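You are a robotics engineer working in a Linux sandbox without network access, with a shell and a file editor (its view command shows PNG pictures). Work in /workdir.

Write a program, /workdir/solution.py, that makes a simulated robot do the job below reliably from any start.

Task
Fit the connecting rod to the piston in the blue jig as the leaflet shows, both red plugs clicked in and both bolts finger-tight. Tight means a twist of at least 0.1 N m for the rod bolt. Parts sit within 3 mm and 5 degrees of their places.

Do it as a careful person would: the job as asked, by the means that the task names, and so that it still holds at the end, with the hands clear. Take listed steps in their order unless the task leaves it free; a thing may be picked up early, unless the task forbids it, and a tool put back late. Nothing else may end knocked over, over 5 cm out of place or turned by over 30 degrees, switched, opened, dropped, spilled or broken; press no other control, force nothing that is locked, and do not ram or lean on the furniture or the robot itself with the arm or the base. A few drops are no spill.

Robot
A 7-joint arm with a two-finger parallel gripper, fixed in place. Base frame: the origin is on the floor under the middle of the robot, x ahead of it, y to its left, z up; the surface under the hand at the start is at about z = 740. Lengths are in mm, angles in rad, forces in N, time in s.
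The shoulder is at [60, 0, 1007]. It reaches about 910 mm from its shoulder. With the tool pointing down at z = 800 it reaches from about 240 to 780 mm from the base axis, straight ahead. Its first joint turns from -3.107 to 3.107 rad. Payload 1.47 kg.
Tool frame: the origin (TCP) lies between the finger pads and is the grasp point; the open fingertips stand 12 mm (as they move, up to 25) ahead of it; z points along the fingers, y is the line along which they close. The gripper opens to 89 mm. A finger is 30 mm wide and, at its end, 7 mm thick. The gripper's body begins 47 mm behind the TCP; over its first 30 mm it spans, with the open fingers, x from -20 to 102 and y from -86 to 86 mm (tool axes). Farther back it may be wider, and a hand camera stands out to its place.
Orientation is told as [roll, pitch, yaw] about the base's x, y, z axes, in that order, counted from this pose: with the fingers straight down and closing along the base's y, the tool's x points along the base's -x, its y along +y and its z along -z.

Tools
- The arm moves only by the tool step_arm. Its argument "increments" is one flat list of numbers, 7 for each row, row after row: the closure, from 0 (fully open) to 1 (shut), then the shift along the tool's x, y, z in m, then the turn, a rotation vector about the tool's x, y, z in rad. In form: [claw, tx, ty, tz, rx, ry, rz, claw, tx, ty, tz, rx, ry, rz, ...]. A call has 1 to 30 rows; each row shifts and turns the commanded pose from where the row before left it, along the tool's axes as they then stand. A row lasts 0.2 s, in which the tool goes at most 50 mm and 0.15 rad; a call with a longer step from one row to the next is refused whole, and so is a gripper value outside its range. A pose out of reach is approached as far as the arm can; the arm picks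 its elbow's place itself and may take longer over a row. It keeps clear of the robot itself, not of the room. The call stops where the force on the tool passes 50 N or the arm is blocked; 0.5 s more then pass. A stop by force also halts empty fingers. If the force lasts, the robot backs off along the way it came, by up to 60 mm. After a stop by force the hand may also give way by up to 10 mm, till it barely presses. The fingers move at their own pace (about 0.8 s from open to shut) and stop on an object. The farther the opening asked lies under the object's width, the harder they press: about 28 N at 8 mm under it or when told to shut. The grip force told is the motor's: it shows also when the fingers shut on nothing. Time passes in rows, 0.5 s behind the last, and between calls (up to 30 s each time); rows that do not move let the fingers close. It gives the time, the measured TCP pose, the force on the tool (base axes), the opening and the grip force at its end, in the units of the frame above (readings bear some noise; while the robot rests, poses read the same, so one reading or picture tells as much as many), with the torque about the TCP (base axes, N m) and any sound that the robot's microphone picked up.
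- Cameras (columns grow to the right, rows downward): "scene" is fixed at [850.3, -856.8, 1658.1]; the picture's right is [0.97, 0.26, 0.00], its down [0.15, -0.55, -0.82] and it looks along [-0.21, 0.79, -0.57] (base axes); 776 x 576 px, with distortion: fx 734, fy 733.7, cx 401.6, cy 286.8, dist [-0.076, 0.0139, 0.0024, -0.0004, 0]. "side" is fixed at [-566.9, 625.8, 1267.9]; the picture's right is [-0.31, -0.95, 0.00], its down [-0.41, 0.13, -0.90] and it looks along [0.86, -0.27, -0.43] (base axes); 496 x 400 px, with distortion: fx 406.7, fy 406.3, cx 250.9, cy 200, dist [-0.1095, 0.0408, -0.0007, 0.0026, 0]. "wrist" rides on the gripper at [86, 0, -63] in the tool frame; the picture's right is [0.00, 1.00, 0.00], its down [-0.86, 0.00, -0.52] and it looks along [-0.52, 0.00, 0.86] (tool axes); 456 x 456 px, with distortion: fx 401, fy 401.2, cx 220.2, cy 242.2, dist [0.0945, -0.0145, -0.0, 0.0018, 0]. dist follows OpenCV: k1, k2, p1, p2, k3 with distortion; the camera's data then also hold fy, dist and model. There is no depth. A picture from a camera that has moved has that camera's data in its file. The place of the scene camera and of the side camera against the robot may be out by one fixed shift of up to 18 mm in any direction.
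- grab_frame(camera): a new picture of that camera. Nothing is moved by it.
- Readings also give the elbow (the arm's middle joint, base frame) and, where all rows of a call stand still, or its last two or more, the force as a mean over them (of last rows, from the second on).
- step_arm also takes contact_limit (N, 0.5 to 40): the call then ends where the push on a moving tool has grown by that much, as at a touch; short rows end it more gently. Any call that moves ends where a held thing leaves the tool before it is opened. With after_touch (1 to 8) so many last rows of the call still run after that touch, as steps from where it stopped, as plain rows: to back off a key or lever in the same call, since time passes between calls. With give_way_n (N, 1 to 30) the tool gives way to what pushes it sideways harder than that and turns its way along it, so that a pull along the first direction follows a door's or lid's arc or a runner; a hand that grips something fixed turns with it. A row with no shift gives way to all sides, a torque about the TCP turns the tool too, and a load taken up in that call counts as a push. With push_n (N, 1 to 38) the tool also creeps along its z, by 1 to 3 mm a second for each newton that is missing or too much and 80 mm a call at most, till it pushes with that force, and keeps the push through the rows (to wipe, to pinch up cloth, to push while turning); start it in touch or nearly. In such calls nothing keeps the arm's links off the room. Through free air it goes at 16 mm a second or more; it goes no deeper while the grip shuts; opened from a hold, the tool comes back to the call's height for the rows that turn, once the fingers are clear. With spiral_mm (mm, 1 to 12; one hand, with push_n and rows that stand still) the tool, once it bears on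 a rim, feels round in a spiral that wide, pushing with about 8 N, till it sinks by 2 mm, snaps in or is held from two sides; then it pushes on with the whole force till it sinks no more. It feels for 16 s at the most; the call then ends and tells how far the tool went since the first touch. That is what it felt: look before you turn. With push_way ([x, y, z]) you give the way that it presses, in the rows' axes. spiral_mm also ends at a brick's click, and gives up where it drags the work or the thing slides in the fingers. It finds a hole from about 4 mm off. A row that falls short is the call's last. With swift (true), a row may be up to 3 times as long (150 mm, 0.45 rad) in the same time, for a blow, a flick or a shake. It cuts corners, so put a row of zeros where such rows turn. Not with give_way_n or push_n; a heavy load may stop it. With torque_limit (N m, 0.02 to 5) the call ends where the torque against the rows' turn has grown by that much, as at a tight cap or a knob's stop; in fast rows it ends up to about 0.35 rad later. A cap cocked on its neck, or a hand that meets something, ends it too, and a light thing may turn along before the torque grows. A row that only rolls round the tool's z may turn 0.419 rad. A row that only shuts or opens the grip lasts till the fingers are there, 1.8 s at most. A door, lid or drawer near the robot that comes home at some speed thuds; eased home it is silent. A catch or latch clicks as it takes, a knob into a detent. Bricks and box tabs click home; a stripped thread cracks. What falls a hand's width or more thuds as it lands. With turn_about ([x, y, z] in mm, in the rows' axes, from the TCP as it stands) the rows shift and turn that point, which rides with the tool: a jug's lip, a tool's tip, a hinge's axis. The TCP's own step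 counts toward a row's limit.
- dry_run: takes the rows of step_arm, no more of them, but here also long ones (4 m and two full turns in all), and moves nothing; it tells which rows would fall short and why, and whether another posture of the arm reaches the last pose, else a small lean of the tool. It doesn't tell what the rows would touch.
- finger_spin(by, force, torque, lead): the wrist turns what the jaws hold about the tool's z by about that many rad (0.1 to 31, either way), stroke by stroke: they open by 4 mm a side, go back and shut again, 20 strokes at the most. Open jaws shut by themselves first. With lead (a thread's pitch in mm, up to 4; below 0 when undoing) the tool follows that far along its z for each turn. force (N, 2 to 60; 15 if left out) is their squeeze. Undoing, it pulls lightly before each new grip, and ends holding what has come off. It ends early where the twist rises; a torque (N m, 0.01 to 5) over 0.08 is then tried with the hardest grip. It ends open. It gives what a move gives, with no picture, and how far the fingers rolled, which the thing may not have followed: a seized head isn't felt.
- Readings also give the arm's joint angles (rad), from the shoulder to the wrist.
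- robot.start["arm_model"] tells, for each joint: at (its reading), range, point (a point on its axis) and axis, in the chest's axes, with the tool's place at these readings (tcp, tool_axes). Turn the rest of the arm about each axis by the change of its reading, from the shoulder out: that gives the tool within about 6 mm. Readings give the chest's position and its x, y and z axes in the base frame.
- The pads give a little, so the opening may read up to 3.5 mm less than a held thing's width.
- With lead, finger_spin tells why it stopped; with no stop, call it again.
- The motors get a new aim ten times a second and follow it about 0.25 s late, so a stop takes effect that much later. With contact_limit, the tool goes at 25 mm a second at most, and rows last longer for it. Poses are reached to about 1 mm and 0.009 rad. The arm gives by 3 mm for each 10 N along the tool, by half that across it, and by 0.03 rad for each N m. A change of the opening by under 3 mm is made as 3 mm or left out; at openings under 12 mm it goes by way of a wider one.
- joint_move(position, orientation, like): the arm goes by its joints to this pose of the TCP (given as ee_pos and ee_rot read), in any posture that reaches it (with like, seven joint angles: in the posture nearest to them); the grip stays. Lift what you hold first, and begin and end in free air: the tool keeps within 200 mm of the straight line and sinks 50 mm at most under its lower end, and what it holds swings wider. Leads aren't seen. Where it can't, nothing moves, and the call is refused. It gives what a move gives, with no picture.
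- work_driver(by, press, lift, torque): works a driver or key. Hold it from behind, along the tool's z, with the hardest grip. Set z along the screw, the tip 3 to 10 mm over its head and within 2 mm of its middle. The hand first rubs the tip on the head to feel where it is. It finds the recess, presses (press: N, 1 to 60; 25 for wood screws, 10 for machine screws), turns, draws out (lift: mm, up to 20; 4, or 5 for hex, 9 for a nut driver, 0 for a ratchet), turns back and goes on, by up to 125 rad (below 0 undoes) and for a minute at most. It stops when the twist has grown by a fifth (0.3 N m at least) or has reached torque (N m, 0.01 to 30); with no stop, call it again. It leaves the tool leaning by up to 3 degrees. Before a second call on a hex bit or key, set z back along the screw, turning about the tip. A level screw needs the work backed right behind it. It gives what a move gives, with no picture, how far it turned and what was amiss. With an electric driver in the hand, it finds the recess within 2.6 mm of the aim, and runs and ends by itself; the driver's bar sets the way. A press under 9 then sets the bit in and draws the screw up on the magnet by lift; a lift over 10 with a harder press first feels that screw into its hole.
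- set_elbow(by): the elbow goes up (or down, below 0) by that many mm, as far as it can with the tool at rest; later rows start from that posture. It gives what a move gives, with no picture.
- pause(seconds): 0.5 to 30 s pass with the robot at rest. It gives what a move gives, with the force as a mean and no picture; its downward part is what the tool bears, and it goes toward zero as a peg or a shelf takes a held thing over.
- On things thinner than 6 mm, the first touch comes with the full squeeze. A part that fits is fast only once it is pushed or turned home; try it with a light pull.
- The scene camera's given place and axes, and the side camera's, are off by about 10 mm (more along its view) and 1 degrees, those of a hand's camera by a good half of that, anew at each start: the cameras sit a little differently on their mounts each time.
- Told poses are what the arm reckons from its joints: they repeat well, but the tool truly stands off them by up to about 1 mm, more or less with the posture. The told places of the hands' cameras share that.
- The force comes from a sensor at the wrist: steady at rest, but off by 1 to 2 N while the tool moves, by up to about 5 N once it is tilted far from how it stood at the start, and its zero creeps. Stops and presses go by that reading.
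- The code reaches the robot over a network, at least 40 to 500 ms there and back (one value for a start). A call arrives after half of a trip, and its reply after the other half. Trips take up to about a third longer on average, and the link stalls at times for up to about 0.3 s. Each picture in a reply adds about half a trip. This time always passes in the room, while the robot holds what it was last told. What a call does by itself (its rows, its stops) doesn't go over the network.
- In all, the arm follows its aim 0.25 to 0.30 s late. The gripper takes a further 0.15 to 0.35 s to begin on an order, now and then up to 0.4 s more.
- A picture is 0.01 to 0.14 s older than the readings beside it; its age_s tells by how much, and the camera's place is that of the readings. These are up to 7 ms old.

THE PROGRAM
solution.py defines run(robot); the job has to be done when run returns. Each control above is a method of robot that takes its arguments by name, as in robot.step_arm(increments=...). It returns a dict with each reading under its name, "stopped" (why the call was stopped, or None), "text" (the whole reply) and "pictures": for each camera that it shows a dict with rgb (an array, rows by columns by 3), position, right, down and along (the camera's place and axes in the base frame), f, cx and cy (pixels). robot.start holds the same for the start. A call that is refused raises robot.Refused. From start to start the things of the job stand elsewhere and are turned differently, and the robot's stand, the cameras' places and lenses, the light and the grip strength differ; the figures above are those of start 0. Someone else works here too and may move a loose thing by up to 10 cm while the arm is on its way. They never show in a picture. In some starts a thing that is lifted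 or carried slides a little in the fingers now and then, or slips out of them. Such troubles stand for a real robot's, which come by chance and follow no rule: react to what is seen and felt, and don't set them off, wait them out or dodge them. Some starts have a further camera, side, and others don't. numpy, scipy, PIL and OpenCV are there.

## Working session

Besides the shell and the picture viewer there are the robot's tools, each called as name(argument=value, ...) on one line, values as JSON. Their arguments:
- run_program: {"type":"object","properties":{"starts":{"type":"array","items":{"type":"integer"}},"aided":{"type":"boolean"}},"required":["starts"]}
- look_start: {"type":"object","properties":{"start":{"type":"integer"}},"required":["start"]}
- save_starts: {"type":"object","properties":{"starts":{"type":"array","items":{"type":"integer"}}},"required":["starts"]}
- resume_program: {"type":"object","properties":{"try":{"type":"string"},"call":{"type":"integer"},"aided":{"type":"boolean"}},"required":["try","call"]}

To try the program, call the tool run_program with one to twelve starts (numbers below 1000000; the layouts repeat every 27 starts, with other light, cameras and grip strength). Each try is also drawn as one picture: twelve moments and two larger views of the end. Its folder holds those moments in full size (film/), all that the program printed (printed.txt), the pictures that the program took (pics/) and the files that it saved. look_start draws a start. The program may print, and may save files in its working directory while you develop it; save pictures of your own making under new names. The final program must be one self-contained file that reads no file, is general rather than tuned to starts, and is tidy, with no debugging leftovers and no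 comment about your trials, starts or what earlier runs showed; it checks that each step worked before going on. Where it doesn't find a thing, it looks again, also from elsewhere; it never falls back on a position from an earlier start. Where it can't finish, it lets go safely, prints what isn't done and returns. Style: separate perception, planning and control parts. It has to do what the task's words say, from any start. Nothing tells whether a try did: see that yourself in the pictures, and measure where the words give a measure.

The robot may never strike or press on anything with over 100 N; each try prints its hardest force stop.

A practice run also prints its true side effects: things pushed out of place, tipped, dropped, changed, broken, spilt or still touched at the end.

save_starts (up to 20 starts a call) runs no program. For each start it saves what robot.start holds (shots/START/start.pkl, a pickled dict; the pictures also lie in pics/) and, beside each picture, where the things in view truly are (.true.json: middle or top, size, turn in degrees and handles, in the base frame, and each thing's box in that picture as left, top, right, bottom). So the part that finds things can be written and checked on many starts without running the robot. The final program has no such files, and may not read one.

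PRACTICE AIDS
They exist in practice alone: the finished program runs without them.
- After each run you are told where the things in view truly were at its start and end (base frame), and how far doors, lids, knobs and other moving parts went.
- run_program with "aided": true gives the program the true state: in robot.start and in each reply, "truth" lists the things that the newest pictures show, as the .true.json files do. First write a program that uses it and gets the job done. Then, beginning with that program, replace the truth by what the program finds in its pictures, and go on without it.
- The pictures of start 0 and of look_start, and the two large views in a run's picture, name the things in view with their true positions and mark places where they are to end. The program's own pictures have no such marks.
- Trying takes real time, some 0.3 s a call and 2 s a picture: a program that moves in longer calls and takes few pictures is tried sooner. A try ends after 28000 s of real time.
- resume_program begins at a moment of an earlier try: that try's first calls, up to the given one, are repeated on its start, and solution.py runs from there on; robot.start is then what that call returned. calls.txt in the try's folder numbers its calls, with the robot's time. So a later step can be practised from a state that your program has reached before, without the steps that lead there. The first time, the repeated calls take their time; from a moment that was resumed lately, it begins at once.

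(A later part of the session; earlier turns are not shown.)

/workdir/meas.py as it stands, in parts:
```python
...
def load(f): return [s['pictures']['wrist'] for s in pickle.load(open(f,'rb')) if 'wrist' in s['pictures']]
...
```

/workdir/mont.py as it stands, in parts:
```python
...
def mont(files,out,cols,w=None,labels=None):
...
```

```bash
cd /workdir; cat src/p1_kin.py src/p2_room.py src/p3_route.py
```

```text
# ======================================================================================
# Planning
# ======================================================================================

class Kinematics:
    """Forward and inverse kinematics of the arm, for many postures at once."""

    ABOVE_LOW = np.array([0.1, 0.1, 0.1, 0.6, 0.2, 0.2, 0.25])
    BELOW_HIGH = np.array([0.1, 0.1, 0.1, 0.15, 0.2, 0.2, 0.25])

    def __init__(self, start):
        model = start["arm_model"]
        chest = pose(start["chest position"], np.array(start["chest axes"]).T)
        self.zero = np.array(model["at"])
        self.points = apply(chest, model["point"])
        self.axes = unit(np.array(model["axis"]) @ chest[:3, :3].T)
        axes = Rotation.from_matrix(np.array(model["tool_axes"]).T).as_matrix()
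        self.tool = chest @ pose(model["tcp"], axes)
        self.low, self.high = np.array(model["range"]).T
        self.shoulder = self.points[1]
        self.cross = np.array([np.cross(np.eye(3), a) for a in self.axes])

    def forward(self, q):
        """Tool poses, and a point and the axis of each joint."""
        q = np.atleast_2d(q) - self.zero
        n = len(q)
        R, t = np.tile(np.eye(3), (n, 1, 1)), np.zeros((n, 3))
        points, axes = np.empty((n, 7, 3)), np.empty((n, 7, 3))
        for i, K in enumerate(self.cross):
            points[:, i], axes[:, i] = R @ self.points[i] + t, R @ self.axes[i]
            s, c = np.sin(q[:, i, None, None]), np.cos(q[:, i, None, None])
            R = R @ (np.eye(3) + s * K + (1 - c) * (K @ K))
            t = points[:, i] - R @ self.points[i]
        T = np.tile(np.eye(4), (n, 1, 1))
        T[:, :3, :3], T[:, :3, 3] = R @ self.tool[:3, :3], R @ self.tool[:3, 3] + t
        return T, points, axes

    def refine(self, goals, q, rounds=25):
        """Postures near q that reach the goals, joint 3 held; and whether they do."""
        q = np.array(q, float)
        free = [0, 1, 3, 4, 5, 6]
        error = np.zeros((len(q), 6))
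        busy = np.arange(len(q))
        for _ in range(rounds):
            T, points, axes = self.forward(q[busy])
            G = goals[busy]
            error[busy, :3] = (G[:, :3, 3] - T[:, :3, 3]) / 300
            error[busy, 3:] = rotvec(G[:, :3, :3] @ T[:, :3, :3].transpose(0, 2, 1))
            J = np.concatenate([np.cross(axes, T[:, None, :3, 3] - points) / 300, axes], 2)[:, free]
            step = np.linalg.solve(J @ J.transpose(0, 2, 1) + 4e-4 * np.eye(6),
                                   J @ error[busy, :, None])[..., 0]
            step /= np.maximum(1, np.abs(step).max(1, keepdims=True) / 0.5)
            q[busy[:, None], free] += step
            q[:, 3] = np.maximum(q[:, 3], self.low[3] + self.ABOVE_LOW[3] - 0.02)
            busy = busy[np.abs(error[busy]).max(1) > 3e-4]
            if not len(busy):
                break
        return q, np.abs(error).max(1) < 1e-3

    def within_limits(self, q):
        return np.all((q > self.low + self.ABOVE_LOW) & (q < self.high - self.BELOW_HIGH), axis=-1)

    def solve(self, goals, swing=0.0, bend=1.4):
        """Elbow-up postures for the goals, with joint 3 at swing; and which of them are valid."""
        goals = np.asarray(goals).reshape(-1, 4, 4)
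        wrist = goals[:, :3, 3] - 250 * goals[:, :3, 2] - self.shoulder
        q = np.tile([0.0, 0.35, swing, 1.35, 0.0, bend, 0.0], (len(goals), 1))
        q[:, 0] = np.arctan2(wrist[:, 1], wrist[:, 0]) - 0.7 * swing
        T = self.forward(q)[0]
        D = T[:, :3, :3].transpose(0, 2, 1) @ goals[:, :3, :3]
        q[:, 6] = np.arctan2(D[:, 1, 0] - D[:, 0, 1], D[:, 0, 0] + D[:, 1, 1])
        q, reached = self.refine(goals, q)
        q[:, [0, 4, 6]] = (q[:, [0, 4, 6]] + np.pi) % (2 * np.pi) - np.pi
        return q, reached & self.within_limits(q)

    def in_reach(self, goals):
        wrist = goals[:, :3, 3] - 247 * goals[:, :3, 2]
        return np.linalg.norm(wrist - self.shoulder, axis=1) < 730

    @staticmethod
    def strain(q):
        """A cost for postures that are near a limit, stretched, folded or at the wrist's dead point."""
        def over(value, limit):
            return np.maximum(value - limit, 0)

        _, _, swing, elbow, roll, bend, twirl = q.T
        return (0.4 * np.abs(swing) + 2 * over(elbow, 2.55) + 2 * over(0.95, elbow) + 0.4 * over(np.abs(roll), 1.2)
                + 3 * over(0.45, np.abs(bend)) + 0.3 * (bend < 0) + 1.5 * over(np.abs(twirl), 2.1))


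class Balls:
    """A cluster of balls that stands for a piece of the robot, or for what it carries."""

    def __init__(self, *sets):
        self.centres = np.concatenate([centres for _, centres in sets])
        self.radii = np.concatenate([np.full(len(centres), float(radius)) for radius, centres in sets])
        self.middle = (self.centres.min(0) + self.centres.max(0)) / 2
        self.bound = np.max(np.linalg.norm(self.centres - self.middle, axis=1) + self.radii)

    def clearance(self, poses, bodies, cap):
        """Least distance, up to cap, of the cluster from the bodies at each of the poses."""
        least = np.full(len(poses), float(cap))
        middles = poses[:, :3, :3] @ self.middle + poses[:, :3, 3]
        for body in bodies:
            reach = self.bound + cap
            near = np.flatnonzero((least > -1) & (body.mesh.distance(apply(inv(body.T), middles), reach + 1) < reach))
            for index in np.array_split(near, 1 + len(near) // 2000) if len(near) else ():
                local = inv(body.T) @ poses[index]
                points = self.centres @ local[:, :3, :3].transpose(0, 2, 1) + local[:, None, :3, 3]
                found = body.mesh.distance(points, self.radii.max() + cap) - self.radii
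                least[index] = np.minimum(least[index], found.min(1))
        return least


def both_sides(points):
    return np.concatenate([points, points * [1, -1, 1]])


@functools.lru_cache(None)
def blades(opening):
    """The thin ends of the fingers, which have to go close to things."""
    half, tip = opening / 2, fingertip(opening)
    points = grid(span(-15.4, 15.4, 3.85), (half, half + 3.7, half + 7.4), tip - span(0, 16, 4))
    skin = (np.abs(points[:, 0]) > 15) | (np.abs(points[:, 1] - half - 3.7) > 1) | (points[:, 2] > tip - 1)
    return Balls((0, both_sides(points[skin])),
                 (6, both_sides(grid((-10.5, -3.5, 3.5, 10.5), [half + 6.5], tip - span(22, 43, 7)))))


@functools.lru_cache(None)
def bulk(opening):
    """The rest of the hand: knuckles, body, camera and wrist."""
    half, tip = opening / 2, fingertip(opening)
    link = math.asin((half - 9) / 55) + rad(24.4)
    knuckle = np.array([0, 29.5 + 55.5 * math.sin(link), -93 + 55.5 * math.cos(link)])
    links = np.concatenate([np.linspace(end, knuckle, 5) for end in ([0, 35, -91], [0, half + 22, tip - 61])])
    return [Balls((10, both_sides(links)), (10, both_sides(grid((-6, 6), [half + 11], [tip - 50])))),
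            Balls((13, grid((-9, 9), span(-38, 38, 19), [-59])), (28, grid([0], (-24, 0, 24), [-90])),
                  (37, grid([0], (-12, 12), [-125])), (14, grid([-43], (-6, 6), (-90, -108)))),
            Balls((20, grid([90], (-10, 0, 10), [-82])), (12, np.linspace([45, 0, -121], [75, 0, -98], 3))),
            Balls((44, grid([0], [0], span(-215, -165, 25))), (55, grid([0], [0], [-245])))]


def load_of(kind, hold):
    """A part that is held with the tool at `hold` in its own frame."""
    return Balls((0, apply(inv(hold), kind.skin)))


class Space:
    """Tells how clear of a set of bodies the robot stays."""

    def __init__(self, kinematics, bodies):
        self.kinematics = kinematics
        self.bodies = [*bodies, Body(PEDESTAL, np.eye(4))]

    def of_bulk(self, poses, opening, cap):
        least = np.full(len(poses), float(cap))
        for balls in bulk(opening):
            index = np.flatnonzero(least > 0)
            found = balls.clearance(poses[index], [*self.bodies, Body(TRUNK, np.eye(4))], cap)
            least[index] = np.minimum(least[index], found)
        return least

    def of_blades(self, poses, opening, cap):
        return blades(opening).clearance(poses, self.bodies, cap)

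    def of_arm(self, q, cap):
        _, joints, _ = self.kinematics.forward(q)
        elbow, wrist, neck = joints[:, 3], joints[:, 5], joints[:, 6]
        shares = np.linspace(0, 1, 6)[:, None, None]
        centres = np.concatenate([elbow + shares * (wrist - elbow), [(wrist + neck) / 2]])
        radii = np.array([105, 95, 85, 75, 70, 70, 65])[:, None]
        found = [body.mesh.distance(apply(inv(body.T), centres), 105 + cap) - radii for body in self.bodies]
        found.append(TRUNK.distance(centres[3:], 105 + cap) - radii[3:])
        return np.minimum(np.concatenate(found).min(0), cap)

    def margins(self, q, opening, load=None, poses=None, cap=15):
        """Least clearance of the whole robot and its load in each of the postures."""
        poses = self.kinematics.forward(q)[0] if poses is None else poses
        found = [self.of_bulk(poses, opening, cap + 2) - 2, self.of_blades(poses, opening, cap), self.of_arm(q, cap)]
        if load is not None:
            found.append(load.clearance(poses, self.bodies, cap))
        return np.min(found, axis=0)

    def postures(self, goals):
        """The easiest free posture for each tool pose, and its cost, which is infinite without one."""
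        best, costs = np.zeros((len(goals), 7)), np.full(len(goals), np.inf)
        index = np.flatnonzero(self.kinematics.in_reach(goals))
        for swing, bend in ((0, 1.4), (0, -0.7), (0.7, 1.0), (-0.7, 1.0)):
            if not len(index):
                break
            q, reached = self.kinematics.solve(goals[index], swing, bend)
            room = self.of_arm(q, 25)
            cost = np.where(reached & (room > 12), self.kinematics.strain(q) + 0.02 * (25 - room), np.inf)
            better = cost < costs[index]
            best[index[better]], costs[index[better]] = q[better], cost[better]
            index = index[(costs[index] > 0.5) & (q[:, 3] > 0.9)]
        return best, costs

    def line(self, q, start, end, opening, load=None):
        """The posture at the end of a straight move from posture q, or None if it is not free."""
        count = 2 + int(np.linalg.norm(end[:3, 3] - start[:3, 3]) / 7)
        poses = np.array([between(start, end, s) for s in np.linspace(0, 1, count)])
        path, reached = self.kinematics.refine(poses, np.tile(q, (count, 1)))
        if not reached.all() or not self.kinematics.within_limits(path[1:]).all():
            return None
        if np.abs(np.diff(path, axis=0)).max() > 0.15:
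            return None
        margins = self.margins(path, opening, load, poses, cap=3)
        return path[-1] if margins.min() > min(0.5, margins[0] - 0.3) else None


class Router:
    """Finds ways between postures: straight out of a tight place, by the joints through free air."""

    AIR = 11.0
    EFFORT = np.array([1.0, 1.0, 0.6, 0.8, 0.5, 0.6, 0.25])

    def __init__(self, space, opening, load):
        self.space, self.opening, self.load = space, opening, load
        self.kinematics = space.kinematics

    def exits(self, q, T):
        """Poses and postures in free air that a straight move leads to."""
        home = heading(self.kinematics.shoulder - T[:3, 3])
        slanting = [unit(level(home + rad(aside)) + rise * Z)
                    for rise in (1.0, 3.0, 0.2) for aside in (0, 45, -45, 90, -90, 135, -135)]
        found = []
        for way in (Z, -T[:3, 2], *slanting):
            if len(found) >= 6:
                break
            here, posture = T, q
            for length in (40, 100, 180, 270):
                there = shifted(T, way * length)
                here, posture = there, self.space.line(posture, here, there, self.opening, self.load)
                if posture is None:
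                    break
                if self.space.margins(posture[None], self.opening, self.load)[0] > self.AIR:
                    found.append((there, posture))
        return found

    def is_free(self, a, b):
        count = 2 + int(np.sum(np.abs(b - a) * self.EFFORT) / 0.02)
        return self.space.margins(np.linspace(a, b, count), self.opening, self.load).min() > self.AIR - 1

    @staticmethod
    def hubs(a, b):
        return [np.array([face, lean, 0, elbow, 0, np.pi + lean - elbow, (a[6] + b[6]) / 2])
                for face in np.linspace(a[0] + 0.7 * a[2], b[0] + 0.7 * b[2], 3)
                for lean, elbow in ((-0.3, 1.95), (-0.1, 1.65), (0.2, 1.5))]

    def route(self, start, start_pose, goal, goal_pose):
        """Legs (tool pose, posture, whether straight) from start to goal, or None."""
        if self.is_free(start, goal):
            return [(goal_pose, goal, False)]
        outs, ins = self.exits(start, start_pose), self.exits(goal, goal_pose)
        hubs = [(self.kinematics.forward(q)[0][0], q) for q in self.hubs(start, goal)]
        nodes = [(start_pose, start), (goal_pose, goal), *outs, *ins, *hubs]
        q = np.array([posture for _, posture in nodes])
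        cost = np.abs(q[:, None] - q) @ self.EFFORT + 0.4
        straight = {(0, 2 + i) for i in range(len(outs))} | {(2 + len(outs) + i, 1) for i in range(len(ins))}
        free = set(straight)
        for end in (0, 1):
            if self.space.margins(q[end][None], self.opening, self.load)[0] < self.AIR - 1:
                for edge in itertools.permutations(range(len(nodes)), 2):
                    if end in edge and edge not in straight:
                        cost[edge] = np.inf
        cost[0, 1] = np.inf
        while True:
            lengths, before = csgraph.dijkstra(cost, indices=0, return_predecessors=True)
            if not np.isfinite(lengths[1]):
                return None
            path = [1]
            while path[0] != 0:
                path.insert(0, before[path[0]])
            for edge in zip(path, path[1:]):
                if edge not in free and not self.is_free(q[edge[0]], q[edge[1]]):
                    cost[edge] = np.inf
                    break
                free.add(edge)
            else:
                return [(*nodes[j], (i, j) in straight) for i, j in zip(path, path[1:])]
```

```bash
cd /workdir; cat src/p4_grasp.py src/p5_seats.py src/p6_look.py src/q1_arm.py
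```

```text
class Holds:
    """Poses of the tool in a part's frame, with the jaws' width and a cost for each."""

    def __init__(self, T, width, cost=0.0, family=0):
        self.T = np.asarray(T, float).reshape(-1, 4, 4)
        self.width, self.cost, self.family = (np.broadcast_to(v, len(self.T)) for v in (width, cost, family))

    def __len__(self):
        return len(self.T)

    def __getitem__(self, index):
        return Holds(self.T[index], self.width[index], self.cost[index], self.family[index])

    def best_of_each_family(self, costs, count):
        order = np.argsort(costs)
        order = order[np.isfinite(costs[order])]
        return np.array([i for f in np.unique(self.family) for i in order[self.family[order] == f][:count]], int)


@functools.lru_cache(None)
def holds_of(kind):
    """All the holds that the grips of a kind of part allow."""
    found = []
    families = [(grip, tilt, side) for grip in kind.grips for tilt in grip.tilts for side in (1, -1)]
    for family, (grip, tilt, side) in enumerate(families):
        R = frame_from(turn(grip.across * tilt) @ grip.toward, side * grip.across)
        slide, depth = grid(grip.slides, grip.depths).T[:, :, None]
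        slide = slide * side
        sideways, _, ahead = ((grip.contacts - grip.anchor) @ R).T
        inside = np.minimum(np.minimum(14.5 - np.abs(sideways - slide), depth - 1 - ahead), 34 + ahead - depth)
        cover = np.clip(inside / 2, 0, 1)
        share = cover.sum(1) / grip.need
        off_middle = np.abs((cover * (sideways - slide)).sum(1)) / np.maximum(cover.sum(1), 1e-6)
        off_anchor = np.abs((cover * sideways).sum(1)) / np.maximum(cover.sum(1), 1e-6)
        cost = grip.cost + 2.5 * np.maximum(1 - share, 0) + 0.02 * off_middle + grip.centring * off_anchor
        poses = np.array([pose(grip.anchor + R @ [s, 0, d - fingertip(grip.width)], R)
                          for s, d in zip(slide[:, 0], depth[:, 0])])
        loose = blades(grip.width + 1.6).clearance(poses, [Body(kind.mesh, np.eye(4))], 1) > 0.1
        found += [(poses[i], grip.width, cost[i], family) for i in np.flatnonzero(loose & (share > 0.4))]
    return Holds(*map(np.array, zip(*found)))


class Seat:
    """Where a part is to go, or lies: its pose, the way it goes in, and over what length.

    Each option is a gap short of the pose at which the jaws may let go, how much wider
    than the part they then stand, and a cost.
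    """

    def __init__(self, kind, T, way=-Z, run=40.0, options=((0, 13, 0), (0, 7, 0.7)), steepest=rad(66)):
        self.kind, self.T, self.way, self.run = kind, T, way, run
        self.options, self.steepest = options, steepest

    def short(self, gap):
        return shifted(self.T, -self.way * gap)


class Visit:
    """How the hand comes to a seat and leaves it.

    `tool` is its pose at the seat, `loaded` the pose clear of the seat with the part,
    `empty` that without it; each has its posture.
    """

    def __init__(self, hold, width, opening, gap, tool, loaded, empty):
        self.hold, self.width, self.opening, self.gap = hold, width, opening, gap
        (self.tool, self.q), (self.loaded, self.loaded_q), (self.empty, self.empty_q) = tool, loaded, empty


class Station:
    """What each of the holds costs at a seat, in each of the part's like poses."""

    def __init__(self, space, seat, holds, alike=None):
        self.space, self.seat, self.holds = space, seat, holds
        self.alike = seat.kind.alike if alike is None else alike
        poses = (seat.T @ self.alike @ holds.T[:, None]).reshape(-1, 4, 4)
        widths = np.repeat(holds.width, len(self.alike))
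        tilt = np.arccos(np.clip(-poses[:, 2, 2], -1, 1))
        cost, self.option = np.full(len(poses), np.inf), np.zeros(len(poses), int)
        possible = (tilt < seat.steepest) & space.kinematics.in_reach(poses)
        for width in np.unique(widths):
            for number, (gap, spread, extra) in enumerate(seat.options):
                index = np.flatnonzero(possible & (widths == width) & (cost > extra + 0.3))
                found = extra + self._crowding(poses[index], gap, width, width + spread)
                better = found < cost[index]
                cost[index[better]], self.option[index[better]] = found[better], number
        poses[:, :3, 3] -= np.array(seat.options)[self.option, :1] * seat.way
        index = np.flatnonzero(np.isfinite(cost))
        self.q = np.zeros((len(poses), 7))
        self.q[index], strain = space.postures(poses[index])
        cost[index] += strain
        cost += 0.6 * tilt + 0.35 * tilt ** 2 + 0.6 * np.abs(poses[:, 2, 1])
        self.poses, self.cost = poses, cost.reshape(len(holds), len(self.alike))

    def _crowding(self, poses, gap, width, opening):
        poses = poses.copy()
        poses[:, :3, 3] -= gap * self.seat.way
        cost = np.zeros(len(poses))
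        checks = ((self.space.of_blades, opening, 0.6, 2.5, 0.2), (self.space.of_bulk, opening, 3, 10, 0.07),
                  (self.space.of_blades, width, 0.6, 2.5, 0.2))
        for clearance, jaws, least, ample, weight in checks:
            index = np.flatnonzero(np.isfinite(cost))
            found = clearance(poses[index], float(jaws), ample)
            cost[index] += np.where(found > least, weight * (ample - found), np.inf)
        return cost

    @property
    def least(self):
        return self.cost.min(1)

    def visit(self, h):
        """The cheapest visit with hold h; None if its way in or out is barred, and then it is struck off."""
        variant = int(np.argmin(self.cost[h]))
        i = h * len(self.alike) + variant
        seat, tool, q, width = self.seat, self.poses[i], self.q[i], float(self.holds.width[h])
        gap, spread, _ = seat.options[self.option[i]]
        loaded = shifted(tool, -seat.way * max(seat.run - gap, 5))
        loaded_q = self.space.line(q, tool, loaded, width)
        if loaded_q is not None:
            beside = Space(self.space.kinematics, [*self.space.bodies, Body(seat.kind.mesh, seat.short(gap))])
            for way in (-tool[:3, 2], -seat.way, Z):
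                empty = shifted(tool, way * 45)
                empty_q = (beside if spread else self.space).line(q, tool, empty, width + spread)
                if empty_q is not None:
                    return Visit(self.alike[variant] @ self.holds.T[h], width, width + spread, gap,
                                 (tool, q), (loaded, loaded_q), (empty, empty_q))
        self.cost[h, variant] = np.inf
        return None


def cheapest(stations, extra):
    """The least cost of one hold at all the stations, and its visit to each; or infinity and None."""
    for _ in range(120):
        total = extra + sum(station.least for station in stations)
        h = int(np.argmin(total))
        if not np.isfinite(total[h]):
            break
        visits = [station.visit(h) for station in stations]
        if all(visits):
            return total[h], visits
    return np.inf, None


def clear_spots(space, jig, radius):
    """Places on the bench, the roomiest first, where a part can be set down to take it anew."""
    spots = apply(jig, grid(span(-320, 560, 20), span(BENCH[0, 1] + 45, BENCH[1, 1] - 70, 15), [0]))
    things = [body for body in space.bodies if body.mesh is not ROOM]

    def room_at(height, cap):
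        return np.min([body.mesh.distance(apply(inv(body.T), spots + Z * height), cap) for body in things], axis=0)

    reach = np.linalg.norm((spots - space.kinematics.shoulder)[:, :2], axis=1)
    from_wall = WALL - apply(inv(jig), spots)[:, 1]
    merit = room_at(15, 70) / 70 + np.minimum(room_at(130, 170), from_wall) / 170 - np.abs(reach - 470) / 250
    merit[room_at(8, 80) < radius + 10] = -np.inf
    while np.isfinite(merit.max()):
        spot = spots[np.argmax(merit)]
        yield spot
        merit[np.linalg.norm(spots - spot, axis=1) < 90] = -np.inf


def plan_transfer(space, jig, source, seat, regrasp_cost):
    """The visit that picks a part up, and the seat to bring it to: its own, or one on the bench
    from which it can be taken in a better way. None if there is no way."""
    kind, holds = seat.kind, holds_of(seat.kind)
    pick, place = Station(space, source, holds), Station(space, seat, holds)
    best, visits = cheapest([pick, place], holds.cost)
    plan = visits and (visits[0], seat)
    to_pick, to_place = holds.cost + pick.least, holds.cost + place.least
    floor = regrasp_cost + 0.5 * to_pick.min() + to_place.min()
    if not kind.rests or not floor < best:
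        return plan
    first, second = holds.best_of_each_family(to_pick, 3), holds.best_of_each_family(to_place, 4)
    for spot in itertools.islice(clear_spots(space, jig, kind.mesh.radius), 4):
        for rest, yaw in itertools.product(kind.rests, span(0, 330, 30)):
            if yaw and kind.lathed and abs(rest[2, 2]) > 0.99:
                continue
            T = pose(spot, jig[:3, :3] @ turn(Z * rad(yaw))) @ rest
            stage = Seat(kind, shifted(T, (spot - apply(T, kind.mesh.middle)) * [1, 1, 0]))
            there = Station(space, stage, holds[first])
            if not np.isfinite(there.least.min()):
                continue
            onward = Station(space, stage, holds[second])
            rest_cost = regrasp_cost + np.min(onward.least + to_place[second])
            if rest_cost + 0.5 * np.min(there.least + to_pick[first]) < best:
                cost, visits = cheapest([Station(space, source, holds[first]), there], holds.cost[first])
                if rest_cost + 0.5 * cost < best:
                    best, plan = rest_cost + 0.5 * cost, (visits[0], stage)
        if best < floor + 2:
            break
    return plan


def assembly(jig):
    """The seats of all parts in the leaflet's order, each with its name."""
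    def at(x, y, z, turned=np.eye(4)):
        return jig @ pose((x, y, z)) @ turned

    def letting_go(gaps, cost_per_mm):
        return [(gap, spread, gap * cost_per_mm + extra) for gap in gaps for spread, extra in ((8, 0), (4, 0.4))]

    right, level_tool = jig[:3, 0], rad(92)
    holes = (("rear", BOLT_SPAN), ("front", -BOLT_SPAN))
    return {
        "rod": Seat(ROD, at(0, 0, SPLIT_HEIGHT), -Z, 155, letting_go([0], 0)),
        "pin": Seat(PIN, at(0, 0, PIN_HEIGHT, Z_TO_X), right, 80, letting_go([27, 32, 37, 42], 0.04)),
        "left plug": Seat(PLUG, at(-PISTON_FLAT, 0, PIN_HEIGHT, Z_TO_X), right, 32, letting_go([0], 0), level_tool),
        "right plug": Seat(PLUG, at(PISTON_FLAT, 0, PIN_HEIGHT, HALF_TURN @ Z_TO_X), -right, 31,
                           letting_go([0], 0), level_tool),
        **{f"{side} sleeve": Seat(SLEEVE, at(0, y, SPLIT_HEIGHT), -Z, 22, letting_go([0, 1.5, 3], 0.2), rad(50))
           for side, y in holes},
        "lower shell": Seat(SHELL, at(0, 0, SPLIT_HEIGHT, UPSIDE_DOWN), -Z, 42, letting_go([3, 4.5, 6], 0.15)),
        "core": Seat(CORE, at(0, 0, SPLIT_HEIGHT, Z_TO_X), -Z, 42, letting_go([0], 0)),
        "upper shell": Seat(SHELL, at(0, 0, SPLIT_HEIGHT), -Z, 40, letting_go([4.5, 6, 7.5, 9], 0.15)),
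        "cap": Seat(CAP, at(0, 0, SPLIT_HEIGHT), -Z, 40, letting_go([0, 1.5, 3], 0.25)),
        **{f"{side} bolt": Seat(BOLT, at(0, y, SPLIT_HEIGHT + CAP_BOSS), -Z, 48, letting_go([8, 13, 18, 23], 0.03),
                                level_tool) for side, y in holes},
    }


CAMERA = pose((86.4, 0, -63.4), frame_from((-0.5153, 0, 0.857), (-0.857, 0, -0.5153)))


def viewpoints(space, target, distances, opening, load=None, slants=(0, 20, 40)):
    """Tool poses in free air from which the wrist camera looks at the target, their postures and costs."""
    poses = []
    for distance, bearing, slant, roll in grid(distances, span(0, 315, 45), slants, (0, 90, 180, 270)):
        along = math.sin(rad(slant)) * level(rad(bearing)) - math.cos(rad(slant)) * Z
        if slant or not roll:
            R = frame_from(along, level(rad(bearing + roll)))
            poses.append(pose(target - distance * along, R) @ inv(CAMERA))
    poses = np.array(poses)
    poses = poses[(poses[:, 2, 2] < -0.3) & space.kinematics.in_reach(poses)]
    poses = poses[space.of_bulk(poses, opening, 16) > 15]
    q, costs = space.postures(poses)
    good = np.flatnonzero(np.isfinite(costs))
    good = good[space.margins(q[good], opening, load, poses[good]) > Router.AIR]
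    return poses[good], q[good], costs[good]


# ======================================================================================
# Control
# ======================================================================================

class Setback(Exception):
    """A step did not go as planned."""


class Arm:
    """Moves the robot. `aim` is the pose that it was last told to take, `T` the one it measures."""

    FULLY_OPEN = 88.8

    def __init__(self, robot):
        self.robot, self.kinematics = robot, Kinematics(robot.start)
        self._note(robot.start)
        self.aim, self.asked = self.T, self.opening

    def _note(self, reply):
        self.T = pose(reply["ee_pos"], Rotation.from_euler("xyz", reply["ee_rot"]).as_matrix() @ TOOL_DOWN)
        self.q = np.array(reply["joint angles"])
        self.force = np.array(reply.get("mean force", reply["contact_force"]))
        self.opening, self.stopped, self.text = reply["opening"], reply.get("stopped"), reply.get("text", "")

    def _step(self, rows, **options):
        closure = float(np.clip(1 - self.asked / self.FULLY_OPEN, 0, 1))
        self._note(self.robot.step_arm(increments=[float(v) for row in rows for v in (closure, *row)], **options))

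    def rest(self, rows=3, **options):
        self._step([np.zeros(6)] * rows, **options)

    def set_jaws(self, opening):
        self.asked = opening
        self.rest(1)

    def slide(self, goal, step=30.0, touch=None, **options):
        """Goes straight to the goal, by step mm a row; tells whether it got there without a stop."""
        start = self.aim
        distance, angle = gap(start, goal)
        count = max(1, math.ceil(distance / step), math.ceil(angle / min(0.12, 0.01 * step)))
        path = [between(start, goal, i / count) for i in range(count + 1)]
        rows = [np.concatenate([D[:3, 3] / 1000, rotvec(D[:3, :3])])
                for D in (inv(a) @ b for a, b in zip(path, path[1:]))]
        if touch:
            options["contact_limit"] = touch
        for first in range(0, count, 30):
            self._step(rows[first:first + 30], **options)
            if self.stopped:
                share = np.dot(self.T[:3, 3] - start[:3, 3], goal[:3, 3] - start[:3, 3]) / max(distance, 1e-6) ** 2
                self.aim = self.T if "measured one" in self.stopped else between(start, goal, share)
                return False
        self.aim = goal
        return True

    def shift(self, by, step=30.0, touch=None, **options):
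        return self.slide(shifted(self.aim, by), step, touch, **options)

    def swing(self, goal, posture, stride=1.0):
        """Goes by the joints to the posture, in legs short enough to keep to the checked way."""
        start = self.q
        count = max(1, math.ceil(np.max(np.abs(posture - start) * [1, 1, 1, 1, 1, 1, 0.6]) / stride))
        for i in range(1, count + 1):
            q = start + (posture - start) * i / count
            T = goal if i == count else self.kinematics.forward(q)[0][0]
            angles = Rotation.from_matrix(T[:3, :3] @ TOOL_DOWN).as_euler("xyz")
            try:
                self._note(self.robot.joint_move(position=T[:3, 3].tolist(), orientation=angles.tolist(),
                                                 like=q.tolist()))
            except self.robot.Refused as refusal:
                if stride < 0.3:
                    raise Setback(f"the arm found no way ({refusal})")
                return self.swing(goal, posture, stride / 2)
            self.aim = T
            if self.stopped:
                self.aim = self.T
                raise Setback(f"the arm was stopped on its way ({self.stopped})")

    def travel(self, space, goal, posture, load=None):
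        """Goes to the goal by a way that keeps clear of the things in the space."""
        legs = Router(space, round(self.opening, 0), load).route(self.q, self.aim, posture, goal)
        if legs is None:
            raise Setback("there is no free way for the arm")
        for T, q, straight in legs:
            if not straight:
                self.swing(T, q)
            elif not self.slide(T, 5.0, touch=12):
                raise Setback("the hand met something on its way")

    def picture(self, mount):
        self.rest(2)
        view = View(self.robot.grab_frame(camera="wrist")["pictures"]["wrist"], self.T, self.opening)
        view.T = view.told @ mount
        return view
```

```bash
cd /workdir; cat harness.py; cat lib.py truthlib.py mk.sh show.py t7.py
```

```text
import pickle,json
LOG=open('log.txt','w')
np.set_printoptions(precision=2,suppress=True,linewidth=170)
def L(*a): print(*a,file=LOG,flush=True)
SHOTS=[]
def rel(J,T):
    D=inv(J)@T; return '%s r%s'%(D[:3,3].round(2),np.degrees(rotvec(D[:3,:3])).round(1))
class H:
    def __init__(s,robot,st,D,J,things,done=()):
        if 'arm_model' not in robot.start:
            d=robot.pause(seconds=.5); robot.start={**st,**d}
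        s.arm=Arm(robot); s.D,s.J=D,J; s.K=s.arm.kinematics; s.robot=robot
        j,s.fixed,s.parts=from_truth(things); off=J[:3,3]-j[:3,3]
        for b in [*s.fixed.values(),*s.parts]: b.T=shifted(b.T,off)
        for k in('jig','piston','room'): s.fixed[k].T=J
        s.seats=assembly(J); s.done=[]
        for n in done: p=s.choose(n); s.parts.remove(p); s.done.append(Part(p.kind,s.seats[n].T))
    def bodies(s): return [*s.fixed.values(),*s.parts,*s.done]
    def space(s): return Space(s.K,s.bodies())
    def choose(s,name):
        seat=s.seats[name]; c=[p for p in s.parts if p.kind is seat.kind]
        if seat.kind is SHELL: c=[p for p in c if p.T[2,2]*seat.T[2,2]>0]
        if seat.kind is PLUG: c=[p for p in c if p.T[:3,2]@seat.T[:3,2]>0]
        return c[0]
    def snap(s,tag):
        v=s.arm.picture(s.D); v.tag=tag; SHOTS.append(dict(pictures=dict(wrist=dict(rgb=v.rgb,f=v.focal[0],fy=v.focal[1],cx=v.centre[0],cy=v.centre[1],dist=v.dist,position=v.told[:3,3],right=v.told[:3,0],down=v.told[:3,1],along=v.told[:3,2])),tag=tag,pose=dict(ee_pos=v.tool[:3,3],ee_rot=Rotation.from_matrix(v.tool[:3,:3]@TOOL_DOWN).as_euler('xyz'),opening=v.opening)))
        return v
    def save(s): pickle.dump(SHOTS,open('shots.pkl','wb'))
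    def rep(s,tag,H=None):
        a=s.arm; L('  ',tag,'p',apply(inv(s.J),(a.T if H is None else a.T@inv(H))[:3,3]),'F',a.force@s.J[:3,:3],'op',a.opening,(a.stopped or '')[:90],[l for l in a.text.split('\n') if 'click' in l or 'sound' in l or 'heard' in l])
    def look(s,target,n=2,dist=(170,230),tag='look',slants=(20,40)):
        sp=s.space(); P,Q,C=viewpoints(sp,target,dist,round(s.arm.opening,0),slants=slants); V=[]
        cam=(P@CAMERA)[:,:3,3]; dirs=unit(cam-target)
        for i in range(len(P)):
            pts=np.linspace(cam[i],target+dirs[i]*45,25)
            if min(b.mesh.distance(apply(inv(b.T),pts),20).min() for b in s.bodies())<8: C[i]+=10
        C=C+np.linalg.norm(cam-target,axis=1)/100
        for k in range(n):
            i=int(np.argmin(C+.3*np.abs(Q-s.arm.q)@Router.EFFORT)); s.arm.travel(sp,P[i],Q[i]); V.append(s.snap(tag)); C=C+4*np.clip(dirs@dirs[i]-.7,0,1)/.3
        return V
    def locate(s,part):
        V=s.V=s.look(part.middle); o=[b for b in s.bodies() if b is not part]; T0=part.T
        if part.kind is BOLT:
            c=[Part(BOLT,stepped(part.T,np.array([0,0,0,0,0,y]),BOLT.mesh.middle)) for y in(0,np.pi)]
            for p in c: p.T=fitted(p,V,o,[4,4,2,.05,.05,.1],[10,5,3,2])
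            part.T=max(c,key=lambda p:evidence(p,V,o)[0]).T
        part.T=fitted(part,V,o,[4,4,2,.05,.05,.1],[10,5,3,2]); part.T=settled(part,s.J[2,3]); T0=upright(Part(part.kind,T0)); L('  located',rel(T0,part.T),np.round(evidence(part,V,o),2))
    def fetch(s,name):
        """returns visit at seat, hold"""
        seat=s.seats[name]; part=s.choose(name); a=s.arm
        for k in range(3):
            if a.opening<60: a.set_jaws(60)
            s.locate(part); s.parts.remove(part); sp=s.space()
            plan=plan_transfer(sp,s.J,Seat(part.kind,upright(part),run=165 if part.kind is ROD else 40),seat,1.5)
            v,dest=plan; L(name,'pick',rel(s.J,v.tool),'open',v.opening,'stage' if dest is not seat else '')
            a.set_jaws(v.opening); a.travel(Space(s.K,[*s.bodies(),part]),v.empty,v.empty_q)
            a.slide(v.tool,3,touch=5); s.rep('at'); va=s.snap(name+' at'); T0=part.T; part.T=fitted(part,[*s.V,va,va],s.bodies(),[1,1,1,.02,.02,.02],[4,2]); L('  at fit',rel(T0,part.T))
            hold=v.hold@inv(v.tool)@T0@inv(part.T)@a.T; D=inv(hold); c=apply(D,part.mesh.middle); L('  off centre',c[1]); hold=inv(shifted(D,-Y*c[1]))
            a.set_jaws(0); s.rep('grip'); s.snap(name+' grip'); a.slide(v.loaded,4,touch=12); s.rep('lift'); vw=s.snap(name+' lift')
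            P=Part(part.kind,a.T@inv(hold)); T=fitted(P,[vw],s.bodies(),[2,.3,2,.01,.1,.01],[10,5,3,2],a.T[:3,:3]); L('  in hand',drift(inv(a.T)@T,inv(hold),part.mesh.middle)*[1,1,1,57,57,57],np.round(evidence(Part(part.kind,T),[vw],s.bodies()),2))
            c,w=cheapest([Station(sp,dest,Holds(hold,v.width))],0); w=w[0]; L('  put',rel(s.J,w.tool),'gap',w.gap,'open',w.opening)
            a.travel(sp,w.loaded,w.loaded_q,load_of(part.kind,hold)); vb=s.snap(name+' before')
            if dest is seat:
                T=fitted(Body(JIG,s.J),[vb],[s.fixed['piston'],*s.done,*s.parts,s.fixed['stand'],Body(part.mesh,a.T@inv(hold))],[.7,.7,.7,1e-4,1e-4,1e-4],[4,2]); d=T[:3,3]-s.J[:3,3]; L('  jig seen',d@s.J[:3,:3],'servo',(a.T[:3,3]-a.aim[:3,3])@s.J[:3,:3])
                w.tool=shifted(w.tool,d); w.empty=shifted(w.empty,d); s.d=d
            if dest is seat: s.done.append(Part(part.kind,seat.T)); return w
            a.slide(shifted(w.tool,-Z*3),2,touch=4); s.rep('set down',w.hold); part=Part(part.kind,a.T@inv(w.hold)); s.parts.insert(0,part); s.leave(w)
    def leave(s,w):
        a=s.arm; a.set_jaws(w.opening); a.shift(w.empty[:3,3]-w.tool[:3,3],4,touch=8); s.rep('left')
    def trace(s,d,n,tag,H,stop=35):
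        a=s.arm
        for i in range(n):
            a.shift(d); a.rest(2); s.rep(tag+' aim %s'%apply(inv(s.J),(a.aim@inv(H))[:3,3]),H)
            if a.stopped or -a.force@unit(d)>stop: break
    def goto(s,G,load=None):
        sp=s.space(); q,c=sp.postures(G[None]); s.arm.travel(sp,G,q[0],load)
    def down(s,p,az=90,tilt=0,lean=0): return s.J@pose(p,turn(Z*rad(az+180))@turn(-Y*rad(tilt))@turn(X*rad(lean))@TOOL_DOWN)
_n=Arm._note
def _note(self,reply):
    _n(self,reply)
    for l in self.text.split('\n'):
        if l.startswith('heard'): L('      ***',l,reply['clock'])
Arm._note=_note
def insert(s,w,name,push=6,beyond=3,touch=4,tol=2.5):
    a=s.arm; seat=s.seats[name]
    short=lambda: (w.tool[:3,3]-a.T[:3,3])@seat.way
    a.slide(shifted(w.tool,seat.way*(beyond+w.gap)),1.2,touch=touch); s.rep(name+' short %.1f'%short(),w.hold); s.snap(name+' touch')
    if short()>tol:
        a.rest(5,push_n=push,spiral_mm=3,push_way=(seat.way@a.aim[:3,:3]).tolist()); a.aim=a.T; s.rep('spiral short %.1f'%short(),w.hold); s.snap(name+' touch')
# offline development helpers
import time,json,pickle,sys,glob,os
ORDER=sorted(glob.glob('/workdir/src/*.py'))
exec(compile(''.join(open(n).read() for n in ORDER),'ALL','exec'))
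exec(open('/workdir/truthlib.py').read())
from mont import mont
np.set_printoptions(precision=2,suppress=True,linewidth=170)
def views_of(f,D=np.eye(4)):
    V=[]
    for s in pickle.load(open(f,'rb')):
        if 'wrist' in s['pictures']:
            d=s['pose']; v=View(s['pictures']['wrist'],pose(d['ee_pos'],Rotation.from_euler('xyz',d['ee_rot']).as_matrix()@TOOL_DOWN),d['opening']); v.T=v.told@D; v.tag=s.get('tag'); V.append(v)
    return V
def bgr(v,g=.75): return np.clip(255*(v.rgb[...,::-1]/255.)**g,0,255).astype(np.uint8)
def overlay(v,bodies,others=(),size=640,crop=True,pad=12,draw=True):
    os_=[Outline(v,b,[*others,*[x for x in bodies if x is not b]]) for b in bodies]
    uv=np.concatenate([o.uv for o in os_]) if crop else np.array([[pad,pad],v.size-pad])
    if not len(uv): uv=np.array([[pad,pad],v.size-pad])
    c=(uv.min(0)+uv.max(0))/2; r=(uv.max(0)-uv.min(0)).max()/2+pad; s=size/(2*r)
    g=-1 if v.T[2,1]>0 else 1
    M=np.array([[g*s,0,size/2-g*s*c[0]],[0,g*s,size/2-g*s*c[1]]])
    im=cv2.warpAffine(bgr(v),M,(size,size),flags=cv2.INTER_CUBIC)
    if draw:
      for o in os_:
        for p in o.uv@M[:,:2].T+M[:,2]: cv2.circle(im,(int(p[0]*8),int(p[1]*8)),7,(0,255,0),-1,cv2.LINE_AA,3)
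    return im
def from_truth(things):
    """fixtures and parts from a truth list (development only)"""
    fixed={}; parts=[]
    p=[t for t in things if t['name']=='bare piston'][0]; jig=pose([*p['centre'][:2],740],turn(Z*rad(round(p['yaw']/45)*45)))
    for t in things:
        n=t['name']; c=np.array(t['centre'],float); R=turn(Z*rad(t['yaw'])); tl=t.get('tilt',0)
        def P(kind,R): parts.append(Part(kind,pose(c-R@kind.mesh.middle,R)))
        if n=='connecting rod':
            P(ROD,R); fixed['stand']=Body(STAND,pose([c[0],c[1],740],R))
        elif n=='rod bearing cap': P(CAP,R)
        elif n=='gudgeon pin': P(PIN,R@Z_TO_X[:3,:3])
        elif n=='bearing shell': P(SHELL,R@UPSIDE_DOWN[:3,:3] if tl<90 else R)
        elif n=='yellow transit core': P(CORE,R@Z_TO_X[:3,:3] if t['foot_top_z'][1]-t['foot_top_z'][0]>45 or 1 else R)
        elif n=='dowel sleeve': P(SLEEVE,R@turn(Y*rad(tl)))
        elif n=='red pin plug': P(PLUG,R@turn(Y*rad(tl)) if (R@X)@(jig[:3,3]-c)>0 else R@turn(-Y*rad(tl)))
        elif n=='rod bolt': P(BOLT,R@turn(Y*rad(tl)))
        elif n=='rod leaflet': fixed['leaflet']=Body(LEAFLET,pose([c[0],c[1],740],R))
    for q in parts:
        if q.kind is PLUG:
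            a=heading(q.T[:3,2]); left=apply(inv(jig),q.T[:3,3])[0]<0
            T=pose([*q.T[:2,3],740],turn(Z*a))
            if left: fixed['wide']=Body(WIDE_BOARD,T@pose([0,20,0]))
            else: fixed['narrow']=Body(NARROW_BOARD,T@HALF_TURN@pose([0,90,0]))
    for t in things:
        for k,m in (('wide',WIDE_BOARD),('narrow',NARROW_BOARD)):
            if t['name'].startswith(k): fixed[k]=Body(m,pose([*t['centre'][:2],740],turn(Z*rad(t['yaw']))))
    fixed.setdefault('leaflet',Body(LEAFLET,jig@pose([-545,0,0])))
    fixed.update(jig=Body(JIG,jig),piston=Body(PISTON,jig),room=Body(ROOM,jig))
    return jig,fixed,parts
cat src/*.py truthlib.py harness.py > solution.py
python - $1 $2 <<'P' >> solution.py
import sys,pickle,json,numpy as np
st=sys.argv[2]; d=pickle.load(open(f'shots/{st}/start.pkl','rb'))
print('ST=',{k:d[k] for k in('arm_model','chest position','chest axes')})
print('THINGS=',json.load(open(f'shots/{st}/pics/000_scene.true.json'))['things'])
D,J=pickle.load(open(f'jig{st}.pkl','rb'))[-2:]
print('D0,J0=np.array(%s),np.array(%s)'%(D.tolist(),J.tolist()))
print(open(sys.argv[1]).read())
P
exec(open('/workdir/lib.py').read())
run=sys.argv[1]; V=views_of(glob.glob(f'runs/{run}*/shots.pkl')[0]); pat=sys.argv[2] if len(sys.argv)>2 else ''
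import re
V=[v for v in V if re.search(pat,v.tag or '')]
w=int(sys.argv[3]) if len(sys.argv)>3 else 380
mont([bgr(v)[::-1,::-1].copy() for v in V],'v/a.png',min(len(V),1600//w),w,[v.tag for v in V])
import time,json,pickle,sys
exec(''.join(open('src/%s.py'%n).read() for n in ('a_geom','b_mesh','c_models','p1_kin','p2_room','p3_route','p4_grasp','p5_seats'))+open('truthlib.py').read())
np.set_printoptions(precision=2,suppress=True,linewidth=170)
t=time.time(); print([(k.name,len(holds_of(k))) for k in (ROD,PIN,PLUG,SLEEVE,SHELL,CORE,CAP,BOLT)],time.time()-t)
def desc(T,jig):
    L=inv(jig)@T; return 'tilt %2.0f lean %3.0f cam %4.0f'%(np.degrees(np.arccos(-L[2,2])),np.degrees(np.arcsin(L[2,1])),np.degrees(heading(L[:3,0])))
for st in map(int,sys.argv[1:]):
    K=Kinematics(pickle.load(open(f'shots/{st}/start.pkl','rb'))); jig,fixed,parts=from_truth(json.load(open(f'shots/{st}/pics/000_scene.true.json'))['things']); done=[]
    print('START',st)
    for name,seat in assembly(jig).items():
        c=[p for p in parts if p.kind is seat.kind]
        if seat.kind is SHELL: c=[p for p in c if p.T[2,2]*seat.T[2,2]>0]
        if seat.kind is PLUG: c=[p for p in c if p.T[:3,2]@seat.T[:3,2]>0]
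        if c:
            part=c[0]; parts.remove(part); space=Space(K,[*fixed.values(),*parts,*done])
            for k in range(3):
                t=time.time(); src=Seat(part.kind,upright(part),run=165 if part.kind is ROD else 40)
                plan=plan_transfer(space,jig,src,seat,1.5)
                if not plan: print('  ',name,apply(inv(jig),part.T[:3,3]).round(),'NO PLAN',round(time.time()-t,1)); break
                v,s=plan; c0=Station(space,src,Holds(v.hold,v.width)).least[0]; c,w=cheapest([Station(space,s,Holds(v.hold,v.width))],0); w=w[0]
                t1=time.time()-t; t=time.time(); r=Router(space,v.width,load_of(part.kind,v.hold)).route(v.loaded_q,v.loaded,w.loaded_q,w.loaded)
                print('   %-12s'%name,apply(inv(jig),part.T[:3,3]).round()[:2],'pick %.1f'%c0,desc(v.tool,jig),'op',round(v.opening-v.width),'|','put %.1f'%c,desc(w.tool,jig),'gap',w.gap,'' if s is seat else 'STAGE %s'%apply(inv(jig),s.T[:3,3]).round(),'t %.1f %.1f'%(t1,time.time()-t),r and ''.join('L' if l[2] else 'J' for l in r))
                if s is seat: break
                part=Part(part.kind,s.T)
        done.append(Part(seat.kind,seat.T))
```

```bash
cd /workdir; cat mont.py; python - <<'P'
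import pickle
for s in range(27):
    d=pickle.load(open(f'shots/{s}/start.pkl','rb'))
    print(s,list(d['pictures']),d['ee_pos'],d['ee_rot'])
print(d.keys())
print(d['pictures']['scene'].keys())
P
ls runs; ls runs/028_start1; cat e16.py
```

```text
import sys,cv2,numpy as np
def mont(files,out,cols,w=None,labels=None):
    ims=[cv2.imread(f) if isinstance(f,str) else f for f in files]
    w=w or max(i.shape[1] for i in ims)
    ims=[cv2.resize(i,(w,int(i.shape[0]*w/i.shape[1])),interpolation=cv2.INTER_AREA if w<i.shape[1] else cv2.INTER_CUBIC) for i in ims]
    h=max(i.shape[0] for i in ims)
    rows=(len(ims)+cols-1)//cols
    M=np.zeros((rows*h,cols*w,3),np.uint8)
    for k,i in enumerate(ims):
        if labels: cv2.putText(i,str(labels[k]),(4,18),0,0.6,(0,255,255),2)
        M[k//cols*h:k//cols*h+i.shape[0],k%cols*w:k%cols*w+w]=i
    cv2.imwrite(out,M)
if __name__=='__main__':
    mont(sys.argv[4:],sys.argv[1],int(sys.argv[2]),int(sys.argv[3]),[f.split('/')[-1][:-4] for f in sys.argv[4:]])
0 ['scene', 'wrist', 'side'] [147.9, 436.2, 1157.2] [0.0, 0.0, 0.002]
1 ['scene', 'wrist', 'side'] [470.8, 253.2, 1158.7] [0.002, 0.0, 0.002]
2 ['scene', 'wrist', 'side'] [357.6, -300.4, 1074.2] [0.0, 0.0, 0.0]
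3 ['scene', 'wrist', 'side'] [426.3, -278.7, 1125.6] [0.0, 0.0, 0.0]
4 ['scene', 'wrist', 'side'] [417.0, -94.8, 1094.2] [0.0, -0.002, -0.001]
5 ['scene', 'wrist', 'side'] [371.3, 125.0, 1076.0] [0.0, 0.0, 0.0]
6 ['scene', 'wrist', 'side'] [416.1, 102.6, 1134.7] [0.0, 0.002, 0.0]
7 ['scene', 'wrist', 'side'] [333.6, 417.2, 1128.6] [0.002, -0.002, 0.002]
8 ['scene', 'wrist', 'side'] [439.8, -69.3, 1150.5] [0.005, 0.0, 0.003]
9 ['scene', 'wrist', 'side'] [7.8, 424.6, 1074.0] [0.0, 0.0, 0.0]
10 ['scene', 'wrist', 'side'] [343.5, -184.0, 1137.6] [0.0, 0.0, -0.002]
11 ['scene', 'wrist', 'side'] [450.5, -54.9, 1096.5] [0.0, 0.0, 0.0]
12 ['scene', 'wrist', 'side'] [165.4, 358.4, 1132.9] [-0.002, 0.0, 0.003]
13 ['scene', 'wrist', 'side'] [361.6, 150.6, 1119.0] [0.0, 0.0, 0.0]
14 ['scene', 'wrist', 'side'] [373.9, 183.2, 1143.9] [0.0, 0.0, 0.0]
15 ['scene', 'wrist', 'side'] [307.9, -398.5, 1105.0] [0.0, -0.002, 0.0]
16 ['scene', 'wrist', 'side'] [433.0, -65.8, 1139.6] [0.0, 0.0, 0.002]
17 ['scene', 'wrist', 'side'] [343.1, -183.1, 1152.2] [0.0, -0.002, -0.002]
18 ['scene', 'wrist', 'side'] [438.8, 185.7, 1135.2] [0.0, -0.002, -0.002]
19 ['scene', 'wrist', 'side'] [383.2, 40.7, 1062.5] [0.002, 0.0, 0.0]
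20 ['scene', 'wrist', 'side'] [233.6, 305.2, 1118.1] [0.0, 0.0, 0.0]
21 ['scene', 'wrist', 'side'] [296.9, -342.9, 1115.6] [-0.002, -0.002, -0.002]
22 ['scene', 'wrist', 'side'] [314.9, 248.1, 1148.4] [0.0, 0.0, 0.0]
23 ['scene', 'wrist', 'side'] [286.2, -338.6, 1155.0] [0.0, 0.0, 0.0]
24 ['scene', 'wrist', 'side'] [432.1, 181.2, 1146.0] [0.0, -0.002, -0.002]
25 ['scene', 'wrist', 'side'] [473.9, 246.4, 1096.4] [0.0, 0.0, 0.0]
26 ['scene', 'wrist', 'side'] [361.7, 393.3, 1096.6] [-0.002, 0.0, 0.002]
dict_keys(['stopped', 'text', 'clock', 'ee_pos', 'ee_rot', 'contact_force', 'moment', 'opening', 'grip_force', 'joint angles', 'elbow', 'chest position', 'chest axes', 'pictures', 'arm_model'])
dict_keys(['position', 'right', 'down', 'along', 'f', 'cx', 'cy', 'fy', 'dist', 'model', 'age_s', 'rgb'])
002_start1
004_start1
005_start1
006_start4
007_start4
008_start1
009_start4
010_start4
011_start4
012_start4
013_start4
014_start4
015_start1
015_start4
016_start1
017_start1
018_start1
019_start1
020_start1
021_start1
022_start1
023_start1
024_start1
025_start1
026_start1
027_start1
028_start1
calls.txt
film
film.png
log.txt
pics
printed.txt
shots.pkl
solution.py
def run(robot):
    s=H(robot,ST,D0,J0,THINGS,list(assembly(J0))[:10]); a=s.arm; R=J0[:3,0]
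    try:
        G=s.down([0,-36.5,SPLIT_HEIGHT+31.5+fingertip(13)],az=0); a.set_jaws(26); s.goto(shifted(G,Z*50)); a.slide(G,2,touch=5); s.rep('over'); s.snap('over'); L(a.q)
        for i in range(4):
            d=robot.finger_spin(by=12,force=15,lead=.05,torque=.15); a._note(d); a.aim=a.T; a.asked=a.opening; L(d['text']); s.rep('spun'); s.snap('spun')
        L(list(d))
    finally: s.save()
```

View /workdir/start0/pics/000_scene.png

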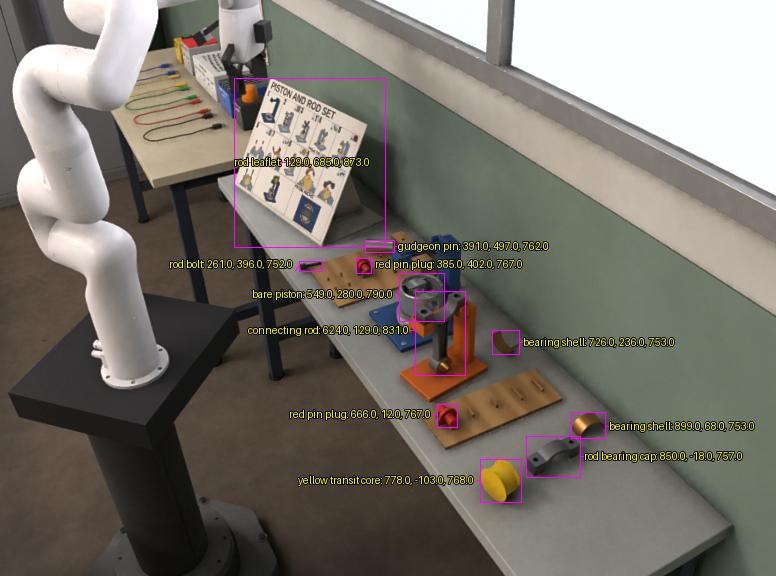

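```bash
cd /workdir; python - <<'P'
import pickle,cv2
from mont import mont
ims=[pickle.load(open(f'shots/{s}/start.pkl','rb'))['pictures']['scene']['rgb'][...,::-1].copy() for s in range(27)]
mont(ims,'v/a.png',6,320,list(range(27)))
P
```

```text
(no output)
```

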